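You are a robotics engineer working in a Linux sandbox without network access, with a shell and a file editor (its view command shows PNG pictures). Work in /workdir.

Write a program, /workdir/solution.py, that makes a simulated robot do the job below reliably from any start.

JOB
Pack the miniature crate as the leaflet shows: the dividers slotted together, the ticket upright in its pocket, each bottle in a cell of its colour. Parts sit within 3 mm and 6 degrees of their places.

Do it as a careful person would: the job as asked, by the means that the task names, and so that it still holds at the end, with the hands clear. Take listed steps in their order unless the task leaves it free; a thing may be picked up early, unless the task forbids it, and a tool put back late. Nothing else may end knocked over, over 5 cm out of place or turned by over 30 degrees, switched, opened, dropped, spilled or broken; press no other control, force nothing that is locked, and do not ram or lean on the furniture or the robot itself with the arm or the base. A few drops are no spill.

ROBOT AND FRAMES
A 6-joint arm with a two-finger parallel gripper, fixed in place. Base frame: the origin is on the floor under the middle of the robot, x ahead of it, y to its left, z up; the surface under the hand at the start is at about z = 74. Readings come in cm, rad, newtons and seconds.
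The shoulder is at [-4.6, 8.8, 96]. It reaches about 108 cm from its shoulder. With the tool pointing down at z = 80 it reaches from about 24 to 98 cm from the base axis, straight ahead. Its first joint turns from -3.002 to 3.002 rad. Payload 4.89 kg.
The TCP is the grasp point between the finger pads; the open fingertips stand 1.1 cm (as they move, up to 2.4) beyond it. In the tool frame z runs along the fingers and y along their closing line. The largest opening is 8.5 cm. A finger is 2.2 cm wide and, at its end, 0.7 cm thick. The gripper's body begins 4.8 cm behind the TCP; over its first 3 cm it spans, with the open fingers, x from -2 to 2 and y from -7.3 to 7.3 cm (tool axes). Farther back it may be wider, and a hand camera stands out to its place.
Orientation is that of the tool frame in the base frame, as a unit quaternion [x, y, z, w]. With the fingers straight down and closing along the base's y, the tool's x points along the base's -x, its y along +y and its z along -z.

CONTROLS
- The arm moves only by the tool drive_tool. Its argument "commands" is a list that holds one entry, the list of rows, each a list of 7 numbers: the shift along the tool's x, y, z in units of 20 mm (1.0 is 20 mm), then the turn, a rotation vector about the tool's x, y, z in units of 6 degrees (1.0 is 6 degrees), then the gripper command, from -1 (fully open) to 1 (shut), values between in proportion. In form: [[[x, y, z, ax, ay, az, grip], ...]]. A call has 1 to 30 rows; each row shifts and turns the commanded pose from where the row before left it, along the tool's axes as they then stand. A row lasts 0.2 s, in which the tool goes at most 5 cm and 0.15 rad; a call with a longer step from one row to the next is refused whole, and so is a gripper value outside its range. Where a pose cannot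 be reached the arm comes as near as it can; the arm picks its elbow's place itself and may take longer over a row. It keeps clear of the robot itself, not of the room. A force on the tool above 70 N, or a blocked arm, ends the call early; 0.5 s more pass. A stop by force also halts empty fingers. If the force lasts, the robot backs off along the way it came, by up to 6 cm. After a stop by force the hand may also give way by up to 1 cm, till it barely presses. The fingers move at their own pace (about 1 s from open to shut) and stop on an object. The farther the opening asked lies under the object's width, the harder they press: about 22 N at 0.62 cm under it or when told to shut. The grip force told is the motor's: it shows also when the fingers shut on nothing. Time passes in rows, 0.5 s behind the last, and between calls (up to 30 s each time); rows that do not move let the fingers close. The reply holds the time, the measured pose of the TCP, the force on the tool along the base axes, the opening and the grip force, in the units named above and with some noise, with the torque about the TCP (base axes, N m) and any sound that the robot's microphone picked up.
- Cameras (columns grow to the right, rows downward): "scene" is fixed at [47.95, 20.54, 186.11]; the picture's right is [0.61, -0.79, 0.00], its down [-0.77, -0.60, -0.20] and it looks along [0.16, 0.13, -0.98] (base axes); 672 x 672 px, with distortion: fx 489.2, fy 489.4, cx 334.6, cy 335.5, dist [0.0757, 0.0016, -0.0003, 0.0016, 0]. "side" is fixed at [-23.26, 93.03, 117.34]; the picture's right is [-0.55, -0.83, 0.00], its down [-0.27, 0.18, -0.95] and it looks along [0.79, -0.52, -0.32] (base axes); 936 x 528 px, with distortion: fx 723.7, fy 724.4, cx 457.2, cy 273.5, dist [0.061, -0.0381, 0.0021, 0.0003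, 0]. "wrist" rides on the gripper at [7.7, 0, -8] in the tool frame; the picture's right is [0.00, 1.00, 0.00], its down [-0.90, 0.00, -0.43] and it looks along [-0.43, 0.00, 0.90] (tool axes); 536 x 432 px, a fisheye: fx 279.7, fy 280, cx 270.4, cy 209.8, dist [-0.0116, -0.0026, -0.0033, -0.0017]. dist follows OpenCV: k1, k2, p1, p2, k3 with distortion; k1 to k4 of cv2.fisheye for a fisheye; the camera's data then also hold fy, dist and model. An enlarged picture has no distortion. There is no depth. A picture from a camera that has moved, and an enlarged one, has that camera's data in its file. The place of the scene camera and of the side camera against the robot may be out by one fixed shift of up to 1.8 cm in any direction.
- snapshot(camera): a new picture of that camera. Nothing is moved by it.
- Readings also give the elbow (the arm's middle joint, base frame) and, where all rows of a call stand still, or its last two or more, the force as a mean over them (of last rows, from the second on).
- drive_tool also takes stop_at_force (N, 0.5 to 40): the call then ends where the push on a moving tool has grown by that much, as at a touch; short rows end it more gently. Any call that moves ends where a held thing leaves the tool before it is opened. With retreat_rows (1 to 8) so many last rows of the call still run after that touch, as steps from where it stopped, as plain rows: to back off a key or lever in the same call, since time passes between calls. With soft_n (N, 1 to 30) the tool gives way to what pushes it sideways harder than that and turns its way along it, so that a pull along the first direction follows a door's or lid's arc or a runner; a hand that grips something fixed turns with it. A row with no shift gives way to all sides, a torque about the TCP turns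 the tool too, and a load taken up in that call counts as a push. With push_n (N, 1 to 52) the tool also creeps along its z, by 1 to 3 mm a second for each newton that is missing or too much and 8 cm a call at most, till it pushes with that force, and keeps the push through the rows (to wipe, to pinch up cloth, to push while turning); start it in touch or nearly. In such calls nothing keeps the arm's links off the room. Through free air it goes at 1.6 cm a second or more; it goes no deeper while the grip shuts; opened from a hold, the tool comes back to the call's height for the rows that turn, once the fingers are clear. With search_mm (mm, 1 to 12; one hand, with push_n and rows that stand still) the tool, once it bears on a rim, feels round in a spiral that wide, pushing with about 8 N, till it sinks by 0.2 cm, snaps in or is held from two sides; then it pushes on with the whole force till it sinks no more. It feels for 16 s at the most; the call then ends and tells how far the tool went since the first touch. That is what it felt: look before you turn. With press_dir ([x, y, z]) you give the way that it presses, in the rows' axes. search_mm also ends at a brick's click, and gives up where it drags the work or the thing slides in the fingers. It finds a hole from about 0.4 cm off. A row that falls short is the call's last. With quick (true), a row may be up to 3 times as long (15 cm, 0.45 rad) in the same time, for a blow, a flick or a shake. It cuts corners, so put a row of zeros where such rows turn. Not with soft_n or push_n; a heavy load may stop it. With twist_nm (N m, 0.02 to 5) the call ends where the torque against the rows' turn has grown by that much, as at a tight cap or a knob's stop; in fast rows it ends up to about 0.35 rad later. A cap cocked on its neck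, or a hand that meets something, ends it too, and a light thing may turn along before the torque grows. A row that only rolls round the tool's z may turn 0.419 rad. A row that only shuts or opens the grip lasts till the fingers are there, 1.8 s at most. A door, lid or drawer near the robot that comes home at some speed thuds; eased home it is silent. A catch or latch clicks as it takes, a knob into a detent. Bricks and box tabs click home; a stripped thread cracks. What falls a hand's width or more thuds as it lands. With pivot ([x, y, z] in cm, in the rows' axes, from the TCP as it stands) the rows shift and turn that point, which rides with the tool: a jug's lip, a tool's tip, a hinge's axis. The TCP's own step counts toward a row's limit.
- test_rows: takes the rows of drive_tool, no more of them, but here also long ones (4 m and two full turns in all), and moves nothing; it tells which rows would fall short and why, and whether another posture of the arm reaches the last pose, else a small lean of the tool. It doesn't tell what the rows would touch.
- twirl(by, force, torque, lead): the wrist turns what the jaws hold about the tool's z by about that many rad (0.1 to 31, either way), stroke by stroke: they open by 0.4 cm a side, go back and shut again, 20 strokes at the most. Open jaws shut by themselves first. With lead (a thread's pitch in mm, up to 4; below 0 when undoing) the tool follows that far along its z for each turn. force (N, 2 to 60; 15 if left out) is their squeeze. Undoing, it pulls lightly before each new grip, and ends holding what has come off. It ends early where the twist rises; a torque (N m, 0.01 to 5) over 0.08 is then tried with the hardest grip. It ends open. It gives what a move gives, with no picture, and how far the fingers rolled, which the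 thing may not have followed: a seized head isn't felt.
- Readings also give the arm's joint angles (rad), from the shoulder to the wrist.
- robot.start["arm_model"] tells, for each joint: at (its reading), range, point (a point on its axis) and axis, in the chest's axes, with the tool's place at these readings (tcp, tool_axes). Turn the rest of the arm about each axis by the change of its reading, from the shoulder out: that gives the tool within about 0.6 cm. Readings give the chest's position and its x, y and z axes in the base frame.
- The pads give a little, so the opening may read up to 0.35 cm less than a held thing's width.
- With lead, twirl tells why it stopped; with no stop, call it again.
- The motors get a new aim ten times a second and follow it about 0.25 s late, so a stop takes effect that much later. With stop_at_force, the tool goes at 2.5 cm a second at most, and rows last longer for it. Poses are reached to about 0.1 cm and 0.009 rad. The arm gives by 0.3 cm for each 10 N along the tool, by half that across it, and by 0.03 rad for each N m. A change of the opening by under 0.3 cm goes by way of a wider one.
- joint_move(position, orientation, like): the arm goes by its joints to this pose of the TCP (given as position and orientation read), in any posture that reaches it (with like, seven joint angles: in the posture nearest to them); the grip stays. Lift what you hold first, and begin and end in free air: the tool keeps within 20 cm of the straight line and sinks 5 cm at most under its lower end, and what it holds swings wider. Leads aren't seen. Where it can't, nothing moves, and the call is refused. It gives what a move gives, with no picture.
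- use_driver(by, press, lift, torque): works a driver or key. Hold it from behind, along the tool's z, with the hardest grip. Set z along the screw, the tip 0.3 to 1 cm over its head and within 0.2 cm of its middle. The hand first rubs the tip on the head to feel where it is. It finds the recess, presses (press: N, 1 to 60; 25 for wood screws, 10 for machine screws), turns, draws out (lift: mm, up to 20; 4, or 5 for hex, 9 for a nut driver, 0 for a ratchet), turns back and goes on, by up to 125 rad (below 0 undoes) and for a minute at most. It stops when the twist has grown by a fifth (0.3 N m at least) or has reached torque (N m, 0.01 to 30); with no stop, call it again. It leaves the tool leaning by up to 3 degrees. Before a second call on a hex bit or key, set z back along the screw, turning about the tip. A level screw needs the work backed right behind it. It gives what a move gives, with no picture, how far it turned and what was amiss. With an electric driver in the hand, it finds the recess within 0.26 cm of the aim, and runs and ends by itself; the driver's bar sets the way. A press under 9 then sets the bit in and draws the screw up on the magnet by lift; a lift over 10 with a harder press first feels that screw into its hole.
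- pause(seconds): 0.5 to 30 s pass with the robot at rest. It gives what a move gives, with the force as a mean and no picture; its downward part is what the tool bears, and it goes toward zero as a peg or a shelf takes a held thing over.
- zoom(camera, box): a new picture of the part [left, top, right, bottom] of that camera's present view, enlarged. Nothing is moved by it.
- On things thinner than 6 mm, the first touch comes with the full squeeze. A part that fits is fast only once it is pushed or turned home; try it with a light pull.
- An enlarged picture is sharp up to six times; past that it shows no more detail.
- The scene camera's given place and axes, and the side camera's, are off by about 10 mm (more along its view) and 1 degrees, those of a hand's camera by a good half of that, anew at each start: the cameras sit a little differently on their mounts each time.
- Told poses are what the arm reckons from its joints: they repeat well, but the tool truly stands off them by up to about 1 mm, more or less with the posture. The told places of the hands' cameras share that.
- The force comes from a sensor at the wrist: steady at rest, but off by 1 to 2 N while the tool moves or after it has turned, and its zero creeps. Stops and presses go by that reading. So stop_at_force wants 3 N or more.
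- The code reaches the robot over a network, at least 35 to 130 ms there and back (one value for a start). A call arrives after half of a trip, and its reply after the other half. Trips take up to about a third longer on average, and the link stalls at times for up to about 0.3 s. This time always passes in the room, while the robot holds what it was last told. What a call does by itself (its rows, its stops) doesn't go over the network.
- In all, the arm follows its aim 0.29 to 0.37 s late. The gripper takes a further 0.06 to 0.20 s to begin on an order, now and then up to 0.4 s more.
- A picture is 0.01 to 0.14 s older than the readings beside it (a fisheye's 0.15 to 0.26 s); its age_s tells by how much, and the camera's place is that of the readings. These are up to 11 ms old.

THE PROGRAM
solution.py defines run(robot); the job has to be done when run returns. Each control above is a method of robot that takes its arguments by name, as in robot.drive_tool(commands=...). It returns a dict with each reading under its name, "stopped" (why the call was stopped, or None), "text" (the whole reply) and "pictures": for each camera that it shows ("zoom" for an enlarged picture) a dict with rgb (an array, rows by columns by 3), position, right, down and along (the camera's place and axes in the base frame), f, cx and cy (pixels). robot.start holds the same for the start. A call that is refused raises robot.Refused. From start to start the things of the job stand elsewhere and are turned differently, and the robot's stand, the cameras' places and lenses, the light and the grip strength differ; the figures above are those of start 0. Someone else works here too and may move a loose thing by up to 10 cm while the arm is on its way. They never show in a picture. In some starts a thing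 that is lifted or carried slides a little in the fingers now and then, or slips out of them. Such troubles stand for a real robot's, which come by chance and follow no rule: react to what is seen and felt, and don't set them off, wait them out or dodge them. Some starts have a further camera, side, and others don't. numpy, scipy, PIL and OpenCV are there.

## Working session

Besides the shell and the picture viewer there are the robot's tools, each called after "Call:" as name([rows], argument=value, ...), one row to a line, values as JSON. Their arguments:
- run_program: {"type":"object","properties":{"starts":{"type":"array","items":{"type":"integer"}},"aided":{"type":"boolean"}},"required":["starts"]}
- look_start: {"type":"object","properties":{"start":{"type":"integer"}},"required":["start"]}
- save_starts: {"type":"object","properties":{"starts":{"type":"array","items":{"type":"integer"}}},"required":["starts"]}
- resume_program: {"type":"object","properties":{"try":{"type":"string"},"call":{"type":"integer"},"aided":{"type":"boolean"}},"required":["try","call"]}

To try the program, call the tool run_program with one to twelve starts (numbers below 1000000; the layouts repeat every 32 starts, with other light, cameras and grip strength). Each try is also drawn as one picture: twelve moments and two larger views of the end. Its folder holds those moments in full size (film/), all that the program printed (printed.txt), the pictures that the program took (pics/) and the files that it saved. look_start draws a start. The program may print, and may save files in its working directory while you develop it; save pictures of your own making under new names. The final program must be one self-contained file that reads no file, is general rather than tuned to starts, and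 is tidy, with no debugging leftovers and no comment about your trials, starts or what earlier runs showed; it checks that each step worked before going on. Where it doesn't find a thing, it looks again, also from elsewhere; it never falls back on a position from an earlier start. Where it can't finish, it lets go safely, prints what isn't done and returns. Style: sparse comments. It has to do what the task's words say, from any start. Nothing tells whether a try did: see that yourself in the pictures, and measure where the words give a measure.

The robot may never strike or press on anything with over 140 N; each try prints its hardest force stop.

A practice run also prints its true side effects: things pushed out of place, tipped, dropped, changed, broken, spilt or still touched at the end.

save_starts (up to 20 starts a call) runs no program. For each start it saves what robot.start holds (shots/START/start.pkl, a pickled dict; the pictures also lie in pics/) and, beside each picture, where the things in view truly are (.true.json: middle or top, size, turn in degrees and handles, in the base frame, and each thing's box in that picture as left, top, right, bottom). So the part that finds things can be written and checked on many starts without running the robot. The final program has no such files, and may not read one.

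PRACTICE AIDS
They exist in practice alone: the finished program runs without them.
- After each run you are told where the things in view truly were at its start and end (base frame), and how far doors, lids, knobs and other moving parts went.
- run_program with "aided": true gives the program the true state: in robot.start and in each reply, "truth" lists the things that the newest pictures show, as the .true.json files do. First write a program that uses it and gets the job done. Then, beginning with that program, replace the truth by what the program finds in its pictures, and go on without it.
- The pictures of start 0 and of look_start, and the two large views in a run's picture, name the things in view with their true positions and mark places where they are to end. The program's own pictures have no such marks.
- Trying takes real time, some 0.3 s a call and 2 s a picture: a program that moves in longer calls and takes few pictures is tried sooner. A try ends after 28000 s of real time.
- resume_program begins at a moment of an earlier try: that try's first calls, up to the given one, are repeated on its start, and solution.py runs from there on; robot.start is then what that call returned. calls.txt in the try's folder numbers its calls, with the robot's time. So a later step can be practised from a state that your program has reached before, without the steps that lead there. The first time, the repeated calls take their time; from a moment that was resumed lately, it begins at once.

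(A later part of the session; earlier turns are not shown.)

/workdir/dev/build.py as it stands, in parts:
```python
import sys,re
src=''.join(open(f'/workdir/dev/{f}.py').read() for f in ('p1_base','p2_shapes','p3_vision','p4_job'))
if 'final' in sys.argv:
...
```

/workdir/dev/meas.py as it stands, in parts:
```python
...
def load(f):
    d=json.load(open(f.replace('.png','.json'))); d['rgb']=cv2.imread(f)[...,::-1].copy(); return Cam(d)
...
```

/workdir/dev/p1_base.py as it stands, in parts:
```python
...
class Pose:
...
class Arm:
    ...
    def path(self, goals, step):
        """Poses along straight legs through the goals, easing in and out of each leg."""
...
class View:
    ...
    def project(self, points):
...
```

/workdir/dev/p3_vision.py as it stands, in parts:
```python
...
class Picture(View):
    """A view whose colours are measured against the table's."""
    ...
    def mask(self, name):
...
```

```bash
cd /workdir; d=$(ls -d runs/* | tail -1); echo $d; cut -c1-200 $d/printed.txt | sed 's/the commanded pose now.*//; s/the force on the tool changed by as much as was asked/FORCE/' | head -150
```

```text
runs/007_start1
move [47.99 57.14 98.  ] miss [-0.01 -0.   -0.06] [ 0.002  0.001 -0.003] F [ 0.5 -0.3  0.9] w 8.53 0.0 t 3.5   
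  pic 1 wrist  t None
move [47.85 57.77 98.35] miss [-0.   -0.02  0.01] [ 0.004 -0.     0.001] F [ 0.2 -0.5  0.1] w 8.53 0.0 t 4.9   
  pic 2 wrist  t None
calib [44.66  55.052 74.   ] -44.79316200363225 [-0.0105  0.0882 -0.6472  0.0062  0.0031  0.0015] 0.75 0.006457170859270889
move [47.34 57.76 86.85] miss [-0.05  0.04 -0.02] [ 0.004 -0.     0.001] F [ 0.3 -0.1  0.9] w 8.53 0.0 t 6.9   
  pic 3 wrist  t None
calib [44.642 54.956 74.   ] -44.61089990863232 [-0.0022  0.0569 -0.6382  0.0081  0.0021 -0.0018] 0.875 0.007513205238205201
move [43.39 56.19 88.35] miss [-0.05 -0.   -0.08] [ 0.003  0.003 -0.002] F [-0.3 -1.4  0.5] w 8.53 0.0 t 10.8   
  pic 4 wrist  t None
calib [44.264 55.42  74.   ] -44.55079669849348 [ 0.5792  0.1291 -0.5993  0.0089  0.003  -0.0027] 0.9130434782608695 0.007981626857478608
move [45.52 54.19 88.35] miss [ 0.03  0.   -0.07] [ 0.003  0.001 -0.002] F [ 0.   1.1 -0.1] w 8.53 0.0 t 17.2   
  pic 5 wrist  t None
calib [44.283 55.447 74.   ] -45.370860730724516 [ 0.6437  0.1474 -0.5916  0.0088 -0.0034  0.0104] 0.9364161849710982 0.007821804512497366
move [46.33 57.46 97.75] miss [ 0.04  0.01 -0.06] [0.003 0.002 0.002] F [ 0.  -0.7  0.5] w 8.53 0.0 t 21.3   
  pic 6 wrist leaflet t None
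  pic 7 wrist leaflet t None
plan (np.int32(121), np.int32(139), np.int32(412), np.int32(315)) None
move [32.43 75.56 96.  ] miss [ 0.07  0.02 -0.08] [-0.001  0.002  0.002] F [ 0.2 -1.1  0.9] w 8.53 0.1 t 24.1   
  pic 8 wrist rack t None
rack score 0.945906781277245 [32.28 76.59  5.78] 331.0886198107486
lean -0.0
move [35.18 81.84 87.7 ] miss [ 0.06  0.03 -0.1 ] [-0.    -0.002  0.001] F [ 0.5 -1.4  0.5] w 5.13 0.0 t 28.2   
  pic 9 wrist long divider hover t None
plate long divider [-0.117  0.062 -0.014  0.007  0.    -0.005] 0.8133333333333334 [35.11 81.95 80.59] -29.198524861199473
    truth long divider [35.0, 82.0, 77.6] off [-0.12  0.03  0.01] yaw -29.0 tilt 0 [16.8, 0.3, 6.0]
move [35.11 81.95 83.89] miss [ 0.06  0.08 -0.01] [-0.001 -0.002  0.004] F [-0.1 -0.8  1.4] w 2.05 0.0 t 29.8   
move [35.11 81.95 80.69] miss [ 0.05  0.06 -0.09] [-0.001 -0.002  0.004] F [ 0.  -0.7 -0.1] w 2.05 0.1 t 32.4  {'stop_at_force': 6} 
fingers 0 -> 0.32 28.7 F [-0.3 -1.1  0.2] t 33.7  mean force: [-0.17, -1.11, 0.1]
  pic 10 wrist long divider gripped t None
    truth long divider [35.0, 82.0, 77.6] off [-0.11  0.05  0.01] yaw -29.0 tilt 0 [16.8, 0.3, 6.0]
move [35.11 81.95 83.19] miss [ 0.04  0.04 -0.06] [-0.001 -0.002  0.004] F [ 0.4  0.  -0.8] w 0.27 28.5 t 35.5   
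move [45.79 56.91 87.22] miss [-0.03 -0.01 -0.13] [ 0.001 -0.003 -0.002] F [ 0.4 -0.7 -0.1] w 0.27 27.5 t 38.9   
  pic 11 wrist long divider above t None
    truth long divider [45.7, 57.0, 84.1] off [-0.01  0.12  0.03] yaw -45.0 tilt 0 [16.8, 0.3, 6.0]
  pic 12 scene long divider above t None
move [45.79 56.91 80.37] miss [-0.    0.02 -0.01] [-0.     0.    -0.002] F [-0.6  0.6  2.9] w 0.27 27.9 t 43.9  {'stop_at_force': 8} 
gap [-0.00187395  0.01920451 -0.063927  ]
fingers 1.6 -> 1.59 0.0 F [-0.6  0.3 -0.6] t 45.2  mean force: [-0.57, 0.34, 0.56]
move [45.79 56.91 87.37] miss [ 0.01  0.02 -0.11] [-0.     0.     0.005] F [-0.3  0.4 -0.9] w 1.59 0.1 t 46.5   
  pic 13 wrist long divider placed t None
    truth long divider [45.7, 57.0, 77.4] off [-0.04  0.11  0.  ] yaw -45.0 tilt 0 [16.8, 0.3, 6.0]
lean -29.999999999999996
move [37.62 85.07 88.06] miss [ 0.05  0.03 -0.08] [-0.     0.001 -0.002] F [1.6 2.8 0.2] w 5.08 0.1 t 52.8   
  pic 14 wrist long divider hover t None
plate long divider [-0.128  0.077 -0.008 -0.01   0.    -0.005] 0.7933333333333333 [37.04 85.47 80.59] -29.170433732349725
    truth long divider [37.0, 85.5, 77.6] off [-0.03  0.05  0.01] yaw -29.0 tilt 0 [16.8, 0.3, 6.0]
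move [37.54 85.19 84.25] miss [ 0.06  0.05 -0.05] [-0.005  0.     0.003] F [ 1.5  2.7 -0.7] w 2.0 0.0 t 54.5   
move [37.54 85.19 81.05] miss [ 0.05  0.03 -0.09] [-0.004  0.002  0.003] F [-0.1 -0.1  0.3] w 2.0 0.1 t 57.0  {'stop_at_force': 6} 
fingers 0 -> 0.27 28.3 F [-0.3 -0.3  0.3] t 58.3  mean force: [-0.23, -0.23, 0.05]
  pic 15 wrist long divider gripped t None
    truth long divider [37.0, 85.5, 77.6] off [-0.04  0.03  0.01] yaw -29.0 tilt 0 [16.8, 0.3, 6.0]
move [37.54 85.19 83.55] miss [ 0.07 -0.   -0.09] [-0.002 -0.     0.001] F [ 0.1  0.  -0.5] w 0.27 28.5 t 60.2   
move [43.28 53.6  87.58] miss [-0.02  0.02 -0.07] [ 0.002  0.001 -0.   ] F [-0.4  0.1 -0.1] w 0.27 28.1 t 63.7   
  pic 16 wrist long divider above t None
    truth long divider [42.7, 54.1, 84.2] off [-0.1   0.08  0.07] yaw -45.0 tilt 0 [16.8, 0.3, 6.0]
  pic 17 scene long divider above t None
move [43.28 53.6  80.73] miss [-0.03  0.04  0.03] [-0.    -0.    -0.001] F [-0.3  0.2  4.3] w 0.27 28.0 t 68.7  {'stop_at_force': 8} 
gap [-0.02848076  0.03992942 -0.01802316]
fingers 1.6 -> 1.59 0.0 F [ 0.  -0.4  0.4] t 70.0  mean force: [-0.15, -0.22, 1.35]
move [43.28 53.6  87.73] miss [-0.05  0.05 -0.11] [-0.    -0.    -0.001] F [ 0.1  0.  -0.7] w 1.59 0.0 t 71.3   
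  pic 18 wrist long divider placed t None
    truth long divider [42.7, 54.1, 77.4] off [-0.12  0.09  0.  ] yaw -45.0 tilt 0 [16.8, 0.3, 6.0]
lean -0.0
move [37.88 66.92 89.  ] miss [-0.01  0.04 -0.11] [-0.001  0.002  0.003] F [-0.7 -1.  -0.1] w 5.08 0.0 t 75.4   
move [33.25 78.34 87.7 ] miss [ 0.03  0.06 -0.09] [-0.002  0.     0.001] F [-1.4 -2.7  0.7] w 5.08 0.1 t 79.1   
  pic 19 wrist short divider hover t None
plate short divider [-0.106  0.087 -0.013  0.02   0.    -0.007] 0.9285714285714286 [33.2  78.47 80.59] -29.33468876724132
    truth short divider [33.1, 78.5, 77.6] off [-0.12 -0.02  0.01] yaw -29.0 tilt 0 [12.7, 0.3, 6.0]
move [33.2  78.47 83.89] miss [ 0.02  0.07 -0.06] [-0.001 -0.002  0.004] F [-1.6 -2.9  0.6] w 2.0 0.0 t 80.8   
move [33.2  78.47 80.69] miss [ 0.    0.11 -0.12] [-0.002 -0.001  0.004] F [ 0.1  0.4 -0.6] w 2.0 0.0 t 83.3  {'stop_at_force': 6} 
fingers 0 -> 0.32 27.7 F [-0.7 -0.7 -0.2] t 84.8  mean force: [-0.08, -0.14, -0.37]
  pic 20 wrist short divider gripped t None
    truth short divider [33.1, 78.6, 77.6] off [-0.1   0.13  0.01] yaw -29.0 tilt 0 [12.7, 0.3, 6.0]
move [33.2  78.47 83.19] miss [ 0.    0.09 -0.06] [-0.001 -0.002  0.004] F [ 0.2  0.2 -0.8] w 0.27 28.1 t 86.7   
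move [44.37 55.43 87.18] miss [-0.15  0.01 -0.1 ] [ 0.001 -0.001  0.004] F [ 0.6  1.  -0.2] w 0.27 27.7 t 91.5   
  pic 21 wrist short divider above t None
    truth short divider [44.2, 55.5, 84.1] off [0.07 0.04 0.  ] yaw -136.0 tilt 0 [12.7, 0.3, 6.0]
  pic 22 scene short divider above t None
move [44.37 55.43 80.33] miss [-0.14  0.09  0.03] [-0.     0.001  0.004] F [-0.5  0.   3.3] w 0.27 27.4 t 96.4  {'stop_at_force': 8} 
gap [-0.14168835  0.09257154 -0.02320827]
fingers 1.6 -> 1.59 0.1 F [ 0.   0.3 -0.7] t 98.0  mean force: [0.14, 0.42, -0.49]
move [44.37 55.43 87.33] miss [-0.12  0.05 -0.08] [ 0.001 -0.001  0.004] F [-0.1  0.3 -0.8] w 1.59 0.1 t 99.3   
  pic 23 wrist short divider placed t None
    truth short divider [44.2, 55.5, 77.4] off [-0.08  0.05  0.  ] yaw -136.0 tilt 0 [12.7, 0.3, 6.0]
lean -0.0
move [31.31 74.84 87.7 ] miss [-0.08  0.12 -0.08] [-0.001  0.004  0.005] F [-0.6 -1.  -0.1] w 5.08 0.0 t 104.0   
  pic 24 wrist short divider hover t None
plate short divider [-0.164  0.162 -0.01   0.024  0.    -0.01 ] 0.8253968253968254 [31.25 75.06 80.59] -29.496277471022314
    truth short divider [31.2, 75.1, 77.6] off [-0.08 -0.02  0.01] yaw -29.0 tilt 0 [12.7, 0.3, 6.0]
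move [31.25 75.06 83.89] miss [-0.08  0.15 -0.13] [0.002 0.001 0.003] F [-0.1 -0.8 -0.4] w 2.0 0.0 t 105.2   
move [31.25 75.06 80.69] miss [-0.07  0.15 -0.05] [ 0.004 -0.001  0.003] F [ 0.2 -0.1  0.3] w 2.0 0.1 t 107.8  {'stop_at_force': 6} 
fingers 0 -> 0.27 27.6 F [-0.6 -1.2  0.1] t 109.3  mean force: [-0.11, -0.67, 0.0]
  pic 25 wrist short divider gripped t None
    truth short divider [31.2, 75.1, 77.6] off [-0.05  0.04  0.01] yaw -29.0 tilt 0 [12.7, 0.3, 6.0]
move [31.25 75.06 83.19] miss [-0.05  0.14 -0.05] [ 0.004 -0.001  0.003] F [ 0.1 -0.2 -0.8] w 0.27 27.8 t 111.2   
move [47.31 52.58 87.25] miss [-0.14  0.04 -0.09] [-0.     0.001  0.003] F [0.2 1.2 0. ] w 0.27 27.6 t 115.9   
  pic 26 wrist short divider above t None
    truth short divider [47.1, 52.6, 84.1] off [ 0.08  0.03 -0.01] yaw -136.0 tilt 0 [12.7, 0.3, 6.0]
  pic 27 scene short divider above t None
move [47.31 52.58 80.4 ] miss [-0.11  0.04 -0.  ] [-0.001  0.003  0.003] F [-0.4  0.2  3.1] w 0.27 27.6 t 120.9  {'stop_at_force': 8} 
gap [-0.11090659  0.04188674 -0.04967622]
fingers 1.6 -> 1.59 0.1 F [-0.1 -0.3  0.1] t 122.7  mean force: [-0.19, -0.06, 0.62]
move [47.31 52.58 87.4 ] miss [-0.14  0.05 -0.07] [ 0.001 -0.001  0.003] F [-0.1  0.2 -0.2] w 1.59 0.0 t 124.0   
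  pic 28 wrist short divider placed t None
    truth short divider [47.1, 52.6, 77.4] off [-0.06  0.07  0.  ] yaw -136.0 tilt 0 [12.7, 0.3, 6.0]
lean -0.0
move [29.38 71.34 87.7 ] miss [-0.06  0.14 -0.1 ] [-0.001  0.004  0.009] F [0.6 1.2 0. ] w 5.08 0.0 t 127.9   
  pic 29 wrist short divider hover t None
plate short divider [-0.081  0.25  -0.013 -0.009  0.    -0.015] 0.9206349206349206 [29.43 71.6  80.59] -29.760689511217286
    truth short divider [29.3, 71.7, 77.6] off [-0.12  0.13  0.01] yaw -29.0 tilt 0 [12.7, 0.3, 6.0]
move [29.43 71.6  83.89] miss [-0.06  0.13 -0.15] [-0.001  0.004  0.001] F [ 0.8  1.3 -0.4] w 2.0 0.0 t 129.6   
move [29.43 71.6  80.69] miss [-0.06  0.11 -0.12] [-0.001  0.004  0.001] F [-0.4 -0.1  0.2] w 2.0 0.1 t 132.1  {'stop_at_force': 6} 
fingers 0 -> 0.27 28.0 F [-0.5 -0.8  0.2] t 133.7  mean force: [-0.41, -0.42, 0.28]
  pic 30 wrist short divider gripped t None
    truth short divider [29.3, 71.7, 77.6] off [-0.13  0.1   0.01] yaw -30.0 tilt 0 [12.7, 0.3, 6.0]
move [29.43 71.6  83.19] miss [ 0.01  0.11 -0.08] [-0.001  0.004  0.001] F [ 0.  -0.3  0. ] w 0.27 27.5 t 135.6   
move [41.28 58.33 87.19] miss [-0.15  0.06 -0.12] [-0.001  0.002  0.005] F [-1.3 -1.5 -0.1] w 0.27 27.8 t 139.5   
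  pic 31 wrist short divider above t None
    truth short divider [41.1, 58.4, 84.1] off [-0.14 -0.03  0.02] yaw 44.0 tilt 0 [12.7, 0.3, 6.0]
  pic 32 scene short divider above t None
move [41.28 58.33 80.34] miss [-0.07  0.08  0.06] [-0.002 -0.002  0.005] F [ 0.2 -0.9  3.9] w 0.27 27.5 t 144.5  {'stop_at_force': 8} 
gap [-0.07426531  0.08282928  0.00725431]
fingers 1.6 -> 1.59 0.1 F [0.9 0.3 0.2] t 146.2  mean force: [0.79, 0.23, 0.17]
move [41.28 58.33 87.34] miss [-0.13  0.03 -0.17] [-0.002 -0.002  0.005] F [ 0.  -0.2  0. ] w 1.59 0.0 t 147.5   
  pic 33 wrist short divider placed t None
    truth short divider [41.2, 58.4, 77.4] off [-0.2   0.04  0.  ] yaw 44.0 tilt 0 [12.7, 0.3, 6.0]
lean -0.0
move [26.09 68.59 88.6 ] miss [-0.1   0.17 -0.14] [-0.001  0.004  0.005] F [ 0.4  1.3 -0.3] w 5.08 0.1 t 151.2   
  pic 34 wrist ticket hover t None
plate ticket [ 0.231  0.285 -0.    -0.013  0.    -0.021] 0.9418604651162791 [27.79 67.97 81.2 ] -30.088711347569205
    truth batch ticket [27.3, 68.3, 77.9] off [-0.46  0.36  0.  ] yaw -30.0 tilt 0 [5.6, 0.2, 6.6]
move [26.44 68.75 84.8 ] miss [-0.09  0.13 -0.11] [ 0.004 -0.001  0.003] F [1.1 1.4 0.1] w 2.0 0.0 t 152.9   
move [26.44 68.75 81.6 ] miss [-0.08  0.14 -0.15] [0.006 0.    0.003] F [ 0.3  0.  -0.3] w 2.0 0.0 t 155.4  {'stop_at_force': 6} 
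fingers 0 -> 0.16 25.7 F [-0.3 -0.3 -0.4] t 156.9  mean force: [-0.04, 0.11, -0.29]
  pic 35 wrist ticket gripped t None
    truth batch ticket [27.3, 68.3, 77.9] off [-0.49  0.33  0.  ] yaw -30.0 tilt 0 [5.6, 0.2, 6.6]
move [26.44 68.75 84.1 ] miss [-0.09  0.14 -0.13] [ 0.004 -0.001  0.003] F [ 0.4 -0.1 -1.4] w 0.16 26.0 t 158.8   
move [38.25 51.88 89.45] miss [-0.17  0.07 -0.11] [-0.001  0.002  0.002] F [-0.2  0.2 -0.9] w 0.16 25.6 t 161.5   
  pic 36 wrist ticket above t None
    truth batch ticket [38.9, 51.1, 85.8] off [-0.32  0.4   0.01] yaw -46.0 tilt 0 [5.6, 0.2, 6.6]
  pic 37 scene ticket above t None
move [38.25 51.88 82.  ] miss [-0.12  0.08  4.23] [-0.001  0.002  0.002] F [ 0.6 -0.2  1.2] w 0.16 26.4 t 164.7 stopped in row 11: FORCE; the commanded 
gap [-0.12695646  0.07901283  4.17654603]
fingers 1.6 -> 1.59 0.0 F [ 0.3 -0.5  0.6] t 165.8  mean force: [0.48, -0.31, 0.7]
move [38.25 51.88 93.23] miss [-0.18  0.03  0.02] [-0.003  0.003  0.002] F [ 0.5  0.  -0.4] w 1.59 0.2 t 167.1   
  pic 38 wrist ticket placed t None
    truth batch ticket [40.1, 49.8, 79.7] off [ 0.7  -0.83  1.2 ] yaw -44.0 tilt 49 [5.6, 0.2, 6.6]
move [ 30.  30. 100.] miss [-0.27  0.08 -0.03] [ 0.    -0.006  0.008] F [ 0.1 -1.8  0.6] w 1.59 0.0 t 170.8   
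  pic 39 scene survey t None
```

```bash
cd /workdir; ls runs dev; cat > dev/tools.py <<'E'
import pickle,glob,json,os,time,sys
for f in ('p1_base','p2_shapes','p3_vision'): exec(open(f'/workdir/dev/{f}.py').read())
_idx={}
def rundir(n):
    return glob.glob(f'/workdir/runs/{int(n):03d}_*')[0]
def meta(run,n):
    d=rundir(run); f=glob.glob(f'{d}/**/meta_{n:03d}.pkl',recursive=True)[0]
    return pickle.load(open(f,'rb'))
def metas(run):
    return [(int(f[-7:-4]),pickle.load(open(f,'rb'))) for f in sorted(glob.glob(f'{rundir(run)}/**/meta_*.pkl',recursive=True))]
def pic(run,n,error=None):
    d=rundir(run); m=meta(run,n)
    if d not in _idx:
        c=f'/workdir/v/idx_{os.path.basename(d)}.pkl'
        if not os.path.exists(c):
            pickle.dump({int(cv2.imread(f).astype(np.int64).sum()):f for f in glob.glob(d+'/pics/*.png')},open(c,'wb'))
        _idx[d]=pickle.load(open(c,'rb'))
    p=dict(m['pic']); p['rgb']=cv2.imread(_idx[d][m['sum']])[...,::-1].copy()
    v=Picture(p,m['table'],m['error'] if error is None else error); v.meta=m; v.tool=Pose(*m['tool']); v.crate=Pose(*m['crate']) if m['crate'] else None
    return v
def maskim(v):
    im=np.zeros_like(v.rgb)+60
    for k,c in dict(table=(120,120,100),dark=(0,0,0),wood=(150,80,30),white=(255,255,255),red=(255,0,0),blue=(0,60,255),gold=(255,170,0),ticket=(150,255,0)).items(): im[v.mask(k)>0]=c
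    return im
def sheet(ims,name,cols=4,size=440):
    out=[]
    for im in ims:
        s=size/max(im.shape[:2]); im=cv2.resize(im,None,fx=s,fy=s,interpolation=cv2.INTER_AREA)
        c=np.zeros((size,size,3),np.uint8); c[:im.shape[0],:im.shape[1]]=im[:size,:size]; out.append(c)
    while len(out)%cols: out.append(out[0]*0)
    cv2.imwrite(f'/workdir/v/{name}.png',np.vstack([np.hstack(out[i:i+cols]) for i in range(0,len(out),cols)])[...,::-1])
def draw(v,pts,im=None,col=(0,255,255),r=1):
    im=v.rgb.copy() if im is None else im
    for u in v.project(pts): cv2.circle(im,(int(round(u[0]*8)),int(round(u[1]*8))),r*8,col,-1,cv2.LINE_AA,3)
    return im
def label(im,t):
    im=im.copy(); cv2.putText(im,str(t),(6,24),0,0.7,(255,0,255),2); return im
E
cd dev; python3 -c "
from tools import *
sheet([label(pic(7,n).rgb,n) for n in (6,7,9,11,21,34,36,38,41,42,43,87)],'a')
print([(n,m['tag']) for n,m in metas(7)][38:46])
"; grep -A60 "survey" ../runs/007_start1/printed.txt | grep -E "^bottle|fit|truth|gap" | cut -c1-140 | head -24
```

```text
dev:
build.py
col.py
lib0.py
meas.py
meas2.py
p1_base.py
p2_shapes.py
p3_vision.py
p4_job.py
t1.py
t2.py
t3.py
x0.npy

runs:
002_start0
003_start0
004_start0
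005_start0
006_start0
007_start1
[(39, 'survey'), (40, 'bottle hover'), (41, 'bottle gripped'), (42, 'bottle above'), (43, 'bottle placed'), (44, 'bottle hover'), (45, 'bottle gripped'), (46, 'bottle above')]
bottles 12
bottle red [60.9 24.5 74. ] lean -0.0
fit 0.958826 [-0.1  -0.04  0.    0.    0.    0.  ] 0.9038461538461539
    truth round red miniature [61.2, 24.6, 78.9] off [-0.05  0.02  0.  ] yaw 166.0 tilt 0 [3.5, 3.5, 9.8]
    truth round red miniature [42.7, 62.8, 89.6] off [-0.06  0.07  0.01] yaw -174.0 tilt 0 [3.5, 3.5, 9.8]
gap [-0.09656116  0.05861293  0.00953422]
    truth round red miniature [42.7, 62.8, 79.3] off [-0.18  0.1  -0.  ] yaw -174.0 tilt 0 [3.5, 3.5, 9.8]
bottle blue [43.8 32.7 74. ] lean -0.0
fit 0.68507177 [-0.05 -0.04  0.    0.    0.    0.  ] 0.7692307692307693
    truth round blue miniature [44.0, 32.7, 78.9] off [-0.12  0.09  0.  ] yaw 155.0 tilt 0 [3.5, 3.5, 9.8]
    truth round blue miniature [45.5, 60.0, 89.6] off [-0.11  0.16  0.05] yaw 159.0 tilt 0 [3.5, 3.5, 9.8]
gap [-0.10170793  0.05518553 -0.00042981]
    truth round blue miniature [45.5, 60.0, 79.3] off [-0.26  0.21 -0.  ] yaw 159.0 tilt 0 [3.5, 3.5, 9.8]
bottle white [65.9 31.7 74. ] lean -0.0
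fit 1.0 [-0.05 -0.02  0.    0.    0.    0.  ] 0.8173076923076923
    truth round white miniature [66.1, 31.7, 78.9] off [-0.11  0.09  0.  ] yaw 102.0 tilt 0 [3.5, 3.5, 9.8]
    truth round white miniature [48.4, 56.9, 89.5] off [-0.1  -0.05  0.04] yaw 118.0 tilt 0 [3.5, 3.5, 9.8]
gap [-0.09006143  0.09074829  0.00064289]
    truth round white miniature [48.4, 57.0, 79.3] off [-0.24  0.13 -0.  ] yaw 118.0 tilt 0 [3.5, 3.5, 9.8]
bottle red [58.8 60.3 74. ] lean -0.0
```

View /workdir/v/a.png

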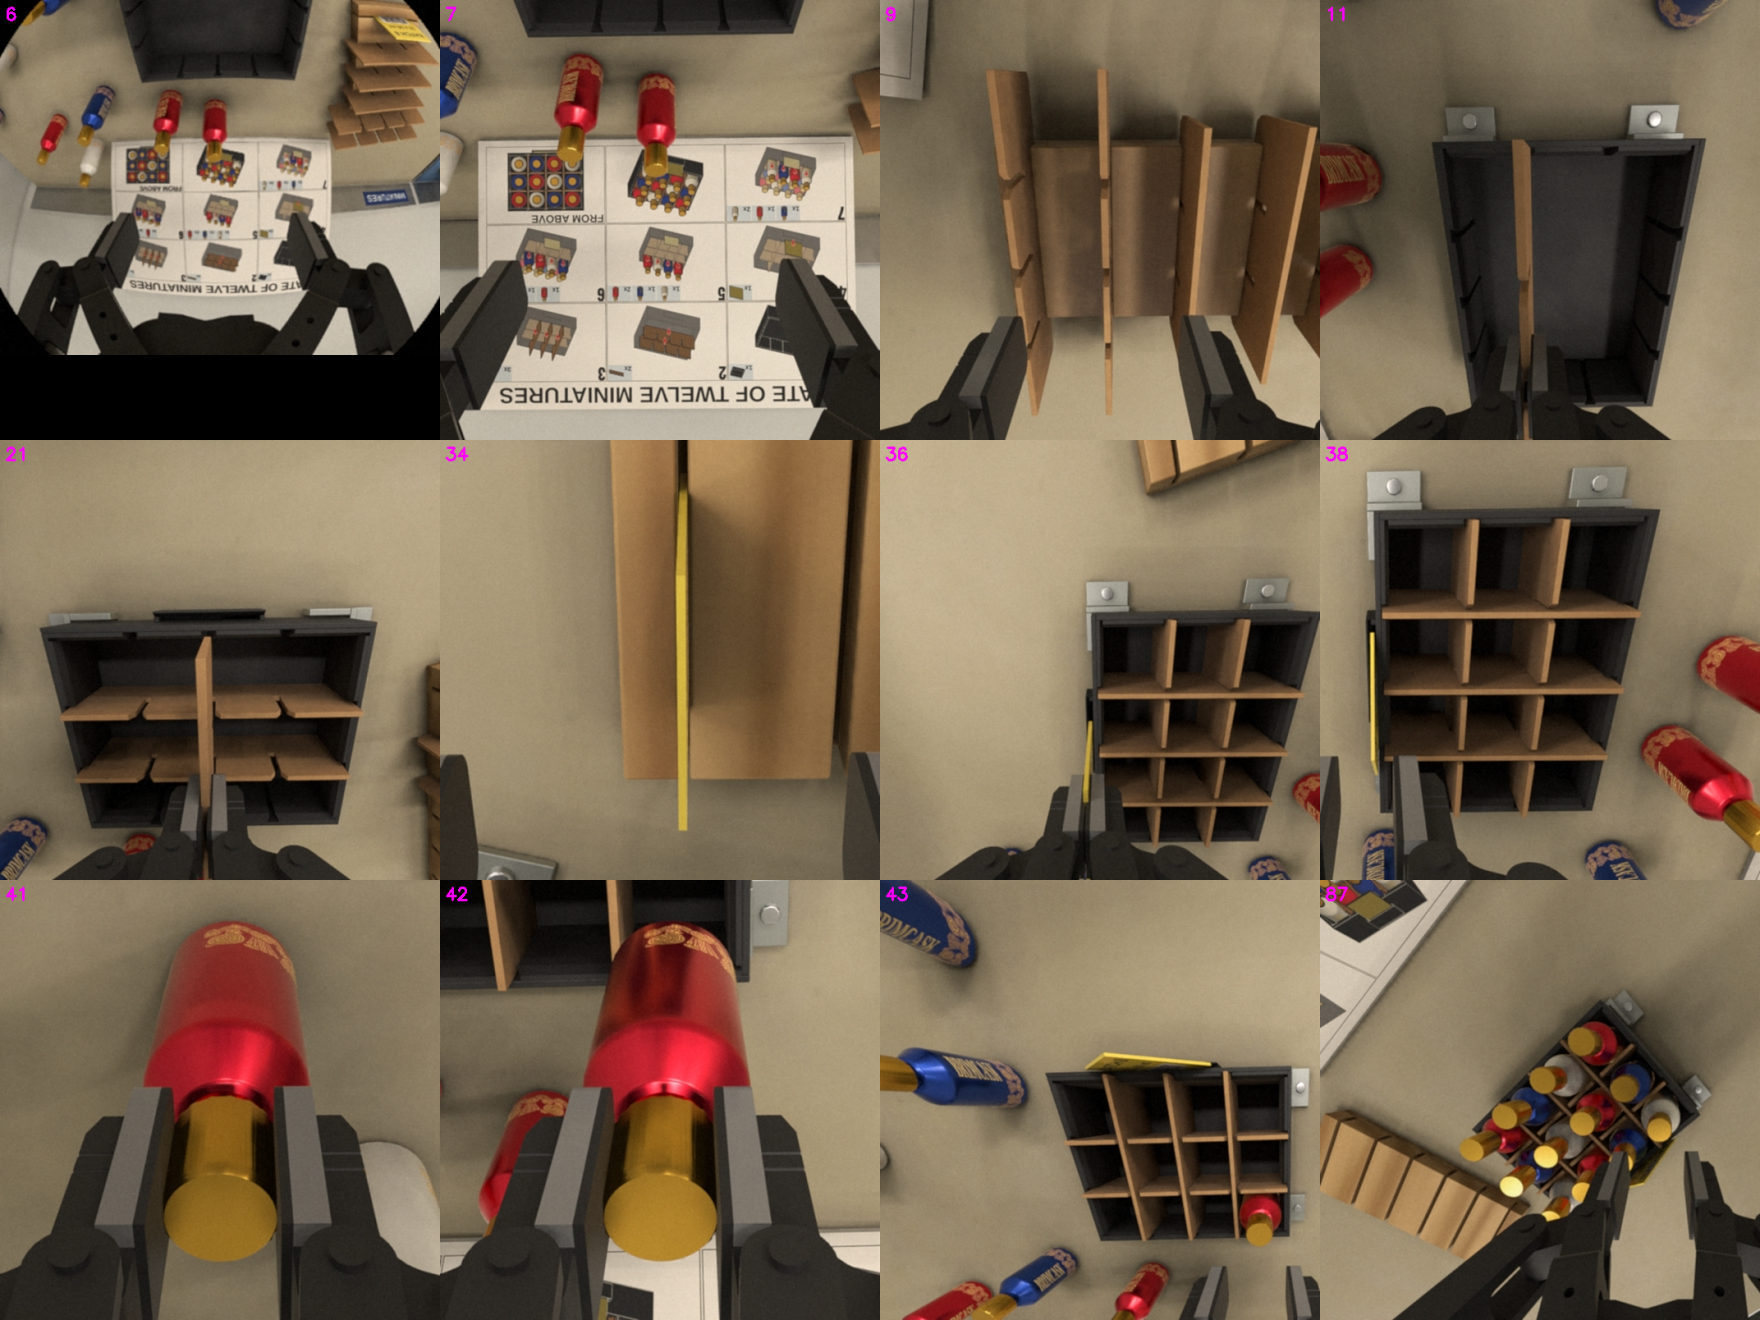

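```bash
cd /workdir/dev; wc -l *.py; cat p1_base.py p2_shapes.py
```

```text
   10 build.py
   31 col.py
   58 lib0.py
   42 meas.py
   50 meas2.py
  279 p1_base.py
   45 p2_shapes.py
  356 p3_vision.py
  275 p4_job.py
    6 t1.py
   16 t2.py
   13 t3.py
   37 tools.py
 1218 total
"""Packs the miniature crate: dividers, ticket, then twelve bottles, as the leaflet shows.

Lengths are in cm, angles in rad. A tool pose is a position and a rotation matrix in the base frame.
"""
import copy
import itertools

import cv2
import numpy as np
from scipy import ndimage
from scipy.optimize import least_squares
from scipy.spatial.transform import Rotation

TABLE = 74.0
UP = np.array([0.0, 0.0, 1.0])
TOOL_DOWN = np.diag([-1.0, 1.0, -1.0])
FULL_OPEN = 8.5
HAND_CAMERA = np.array([7.7, 0.0, -8.0])


class Trouble(Exception):
    """A step that cannot be finished."""


def rot(vector):
    return cv2.Rodrigues(np.asarray(vector, float))[0]


def turn_of(matrix):
    return Rotation.from_matrix(matrix).as_rotvec()


def wrap(angle, period=2 * np.pi):
    return (angle + period / 2) % period - period / 2


def unit(v):
    v = np.asarray(v, float)
    return v / (np.linalg.norm(v, axis=-1, keepdims=True) + 1e-12)


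def heading(angle):
    return np.array([np.cos(angle), np.sin(angle), 0.0])


def bearing(v):
    return float(np.arctan2(v[1], v[0]))


def at_height(p, z):
    return np.array([p[0], p[1], z], float)


def flat_distance(a, b):
    return float(np.hypot(a[0] - b[0], a[1] - b[1]))


def tool(yaw, lean=0.0):
    """Fingers down, the hand camera looking towards yaw; a positive lean points the fingers that way too."""
    return rot(yaw * UP) @ TOOL_DOWN @ rot([0.0, -lean, 0.0])


class Pose:
    def __init__(self, p, R=None):
        self.p = np.array(p, float)
        self.R = np.eye(3) if R is None else np.array(R, float)

    def __call__(self, points):
        return np.asarray(points, float) @ self.R.T + self.p

    def __mul__(self, other):
        return Pose(self(other.p), self.R @ other.R)

    def inverse(self):
        return Pose(-self.p @ self.R, self.R.T)

    def shifted(self, by):
        return Pose(self.p + by, self.R)

    def at(self, z):
        return Pose(at_height(self.p, z), self.R)

    def nudged(self, x):
        return self * Pose(x[:3], rot(x[3:6]))

    @property
    def yaw(self):
        return bearing(self.R[:, 0])


def standing(x, y, z, yaw):
    return Pose([x, y, z], rot(yaw * UP))


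class Kinematics:
    """Closed-form joint angles of the arm, elbow up, to tell what is in reach."""

    def __init__(self, start):
        model = start["arm_model"]
        point, axis = np.array(model["point"]), np.array(model["axis"])
        chest = np.array(start["chest position"])
        self.foot = chest + point[0]
        normal = unit(axis[1])
        planar = lambda v: np.linalg.norm(v - (v @ normal) * normal)
        self.upper, self.fore = planar(point[3] - point[1]), planar(point[4] - point[3])
        wrist = point[5] + axis[5] * ((point[6] - point[5]) @ axis[5])
        self.side = (wrist - point[0]) @ normal
        self.knuckle = planar(wrist - point[4])
        self.hand = np.linalg.norm(np.array(model["tcp"]) - wrist)
        self.roll_limit = min(abs(np.array(model["range"][6])))

    def solve(self, pose):
        """Returns the first joint, the wrist roll and the reach to spare."""
        z = pose.R[:, 2]
        wrist = pose.p - self.hand * z - self.foot
        swing = bearing(wrist) - np.arcsin(min(1.0, self.side / max(np.hypot(*wrist[:2]), 1e-6)))
        normal = heading(swing + np.pi / 2)
        link = unit(np.cross(normal, z))
        inner = wrist + self.knuckle * link - self.side * normal
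        roll = np.arctan2(-link @ pose.R[:, 1], link @ pose.R[:, 0])
        span = np.linalg.norm(inner)
        return swing, roll, min(self.upper + self.fore - span, span - 25.0)

    def reaches(self, *poses, spare=1.0):
        for pose in poses:
            _, roll, left = self.solve(pose)
            if left < spare or abs(roll) > self.roll_limit - 0.08:
                return False
        return True

    def split(self, pose):
        """An orientation as a tilt and a yaw, the yaw unwrapped as the wrist has to turn."""
        axis = np.cross(-UP, pose.R[:, 2])
        tilt = unit(axis) * np.arctan2(np.linalg.norm(axis), -pose.R[2, 2])
        yaw = bearing(-(rot(-tilt) @ pose.R)[:, 0])
        swing, roll, _ = self.solve(pose)
        return np.r_[tilt[:2], swing - roll + wrap(yaw - swing + roll)]


class Arm:
    """Absolute moves on top of drive_tool's relative rows."""

    def __init__(self, robot):
        self.robot = robot
        self.kin = Kinematics(robot.start)
        self.grip = -1.0
        self.note(robot.start)
        self.aim = self.pose

    def note(self, reply):
        self.reply = reply
        self.pose = Pose(reply["position"], Rotation.from_quat(reply["orientation"]).as_matrix())
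        self.width = reply["width"]
        self.force = np.array(reply["wrist_force"], float)
        return reply["stopped"]

    def path(self, goals, step):
        """Poses along straight legs through the goals, easing in and out of each leg."""
        poses, last = [], self.aim
        for goal in goals:
            a, b = self.kin.split(last), self.kin.split(goal)
            length = max(np.linalg.norm(goal.p - last.p) / step, np.linalg.norm(b - a) / 0.135)
            ramp = [0.3, 0.7] if length > 2 else []
            body = length - 2 * sum(ramp)
            count = int(max(1, np.ceil(body)))
            shares = np.array(ramp + [body / count + 1e-9] * count + ramp[::-1])
            for s in np.cumsum(shares) / shares.sum():
                c = a + s * (b - a)
                poses.append(Pose(last.p + s * (goal.p - last.p), rot([c[0], c[1], 0.0]) @ tool(c[2])))
            last = goal
        return poses

    def move(self, *goals, step=4.5, rest=0, **options):
        """Returns why the move was stopped, or None."""
        poses = self.path(goals, step)
        poses += poses[-1:] * rest
        calls = int(np.ceil(len(poses) / 30))
        for part in np.array_split(np.arange(len(poses)), calls):
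            rows, begin = [], self.aim
            for i in part:
                delta = self.aim.inverse() * poses[i]
                rows.append([*map(float, np.r_[delta.p / 2, turn_of(delta.R) / np.radians(6)]), self.grip])
                self.aim = poses[i]
            stopped = self.note(self.robot.drive_tool(commands=[rows], **options))
            miss = self.aim.inverse() * self.pose
            #D
            dbg('move', np.round(self.aim.p, 2), 'miss', np.round(self.pose.p - self.aim.p, 2), np.round(turn_of(miss.R), 3), 'F', self.force, 'w', self.width, self.reply['finger_force'], 't', self.reply['clock'], stopped or '', options or '', extra(self.reply))
            #E
            if stopped and "row's line" in stopped:
                way = unit(self.aim.p - begin.p)
                self.aim = self.aim.shifted(way * (way @ (self.pose.p - self.aim.p)))
                return stopped
            if stopped or np.linalg.norm(miss.p) > 1.5 or np.linalg.norm(turn_of(miss.R)) > 0.08:
                self.aim = self.pose
                return stopped or "fell short"
        return None

    def fingers(self, width):
        self.grip = float(np.clip(1 - 2 * width / FULL_OPEN, -1, 1))
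        self.note(self.robot.drive_tool(commands=[[[0, 0, 0, 0, 0, 0, self.grip]]]))
        #D
        dbg('fingers', width, '->', self.width, self.reply['finger_force'], 'F', self.force, 't', self.reply['clock'], self.reply['stopped'] or '', extra(self.reply))
        #E
        return self.width


class View:
    """A picture with its camera."""

    def __init__(self, picture):
        self.rgb = picture["rgb"]
        axes = np.array([picture["right"], picture["down"], picture["along"]], float).T
        self.told = Pose(picture["position"], Rotation.from_matrix(axes).as_matrix())
        self.pose = self.told
        self.f = np.array([picture["f"], picture.get("fy", picture["f"])], float)
        self.c = np.array([picture["cx"], picture["cy"]], float)
        self.dist = np.array(picture.get("dist", np.zeros(5)), float)
        self.fisheye = picture.get("model") == "fisheye"

    def corrected(self, error):
        view = copy.copy(self)
        view.pose = self.told.nudged(error)
        return view

    def project(self, points):
        q = (np.asarray(points, float) - self.pose.p) @ self.pose.R
        k = self.dist
        if self.fisheye:
            r = np.hypot(q[..., 0], q[..., 1]) + 1e-9
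            t = np.arctan2(r, q[..., 2])
            t2 = t * t
            xy = q[..., :2] * (t * (1 + t2 * (k[0] + t2 * (k[1] + t2 * (k[2] + t2 * k[3])))) / r)[..., None]
        else:
            xy = q[..., :2] / np.maximum(q[..., 2:], 1e-3)
            if k.any():
                x, y = xy[..., 0], xy[..., 1]
                r2 = np.minimum(x * x + y * y, 1.5)
                gain = 1 + r2 * (k[0] + r2 * (k[1] + r2 * k[4]))
                xy = np.stack([x * gain + 2 * k[2] * x * y + k[3] * (r2 + 2 * x * x),
                               y * gain + k[2] * (r2 + 2 * y * y) + 2 * k[3] * x * y], -1)
        return xy * self.f + self.c

    def rays(self, pixels):
        pixels = np.asarray(pixels, float).reshape(-1, 1, 2)
        K = np.array([[self.f[0], 0, self.c[0]], [0, self.f[1], self.c[1]], [0, 0, 1]])
        if self.fisheye:
            xy = cv2.fisheye.undistortPoints(pixels, K, self.dist[:4])
        else:
            xy = cv2.undistortPoints(pixels, K, self.dist)
        return unit(np.c_[xy.reshape(-1, 2), np.ones(len(pixels))] @ self.pose.R.T)

    def on_plane(self, pixels, z):
        rays = self.rays(pixels)
        return self.pose.p + rays * ((z - self.pose.p[2]) / rays[:, 2])[:, None]

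    def sees(self, points, border=2):
        pixels = self.project(points)
        size = np.array(self.rgb.shape[1::-1])
        inside = ((pixels >= border) & (pixels <= size - 1 - border)).all(-1)
        if self.fisheye:
            inside &= np.linalg.norm(pixels - self.c, axis=-1) < 0.52 * size[0]
        return inside & ((np.asarray(points, float) - self.pose.p) @ self.pose.R[:, 2] > 0.5)


def sample(image, pixels):
    """Bilinear values of a float image at any array of pixels; NaN outside it."""
    flat = np.asarray(pixels, np.float32).reshape(-1, 2)
    grid = np.resize(flat, (len(flat) // 1024 + 1, 1024, 2))
    values = cv2.remap(image, grid, None, cv2.INTER_LINEAR, borderValue=(np.nan,) * 4)
    return values.reshape(-1, *image.shape[2:])[:len(flat)].reshape(np.shape(pixels)[:-1] + image.shape[2:])

#D
def dbg(*a):
    print(*a, flush=True)

def extra(reply):
    known = ('clock', 'position', 'orientation', 'wrist_', 'width', 'finger_force', 'joint', 'elbow', 'chest')
    return ' | '.join(l for l in reply['text'].split('\n') if not l.startswith(known))
#E


# Shapes. Convex pieces are given by their corners.

def box(x, y, z):
    return np.array(list(itertools.product(x, y, z)), float)


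def lathe(profile, sides=32):
    angle = np.arange(sides) * 2 * np.pi / sides
    return np.concatenate([np.c_[r * np.cos(angle), r * np.sin(angle), np.full(sides, z)] for z, r in profile])


class Plate:
    """A divider or the ticket. Its origin is the middle of its top edge, with x along that edge."""

    def __init__(self, name, length, height, thickness, tint, chamfer):
        self.name, self.length, self.height, self.thickness, self.tint = name, length, height, thickness, tint
        a, b = length / 2, thickness / 2
        self.corners = np.r_[box((-a, a), (-b, b), (0, 2 * chamfer - height)),
                             box((chamfer - a, a - chamfer), (-b, b), (-height,))]
        self.pieces = [(self.corners, tint)]


LONG = Plate("long divider", 16.8, 6.0, 0.3, "wood", 0.3)
SHORT = Plate("short divider", 12.7, 6.0, 0.3, "wood", 0.3)
TICKET = Plate("ticket", 5.6, 6.6, 0.2, "ticket", 0.0)

# The crate's origin is on the table under its middle; its pocket is on the -y side.
CRATE_HALF = np.array([8.74, 6.69])
RIM, FLOOR, PITCH = 5.35, 0.4, 4.1
CRATE = box((-CRATE_HALF[0], CRATE_HALF[0]), (-CRATE_HALF[1], CRATE_HALF[1]), (0, RIM))
POCKET_Y, POCKET_FLOOR, POCKET_TOP = -6.86, 1.2, 3.55
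POCKET = box((-3.2, 3.2), (-7.25, -6.7), (0.9, POCKET_TOP))

# The rack's slots run along its x; the first holds the ticket.
RACK_FLOOR, RACK_TOP = 0.6, 2.0
RACK = box((-4.7, 4.7), (-11.5, 11.5), (0, RACK_TOP))
RACK_SLOTS = list(zip([TICKET, SHORT, SHORT, SHORT, LONG, LONG], np.arange(6) * 4.0 - 10))

# A bottle's origin is the middle of its foot.
BOTTLE_R, BOTTLE_H, CAP_R, CAP_FOOT = 1.75, 9.8, 0.97, 7.65
BODY = lathe([(0, 1.55), (0.25, BOTTLE_R), (6.0, BOTTLE_R), (7.3, 0.85)])
CAP = lathe([(CAP_FOOT, CAP_R), (BOTTLE_H, CAP_R)])
COLOURS = ("red", "blue", "white")
```

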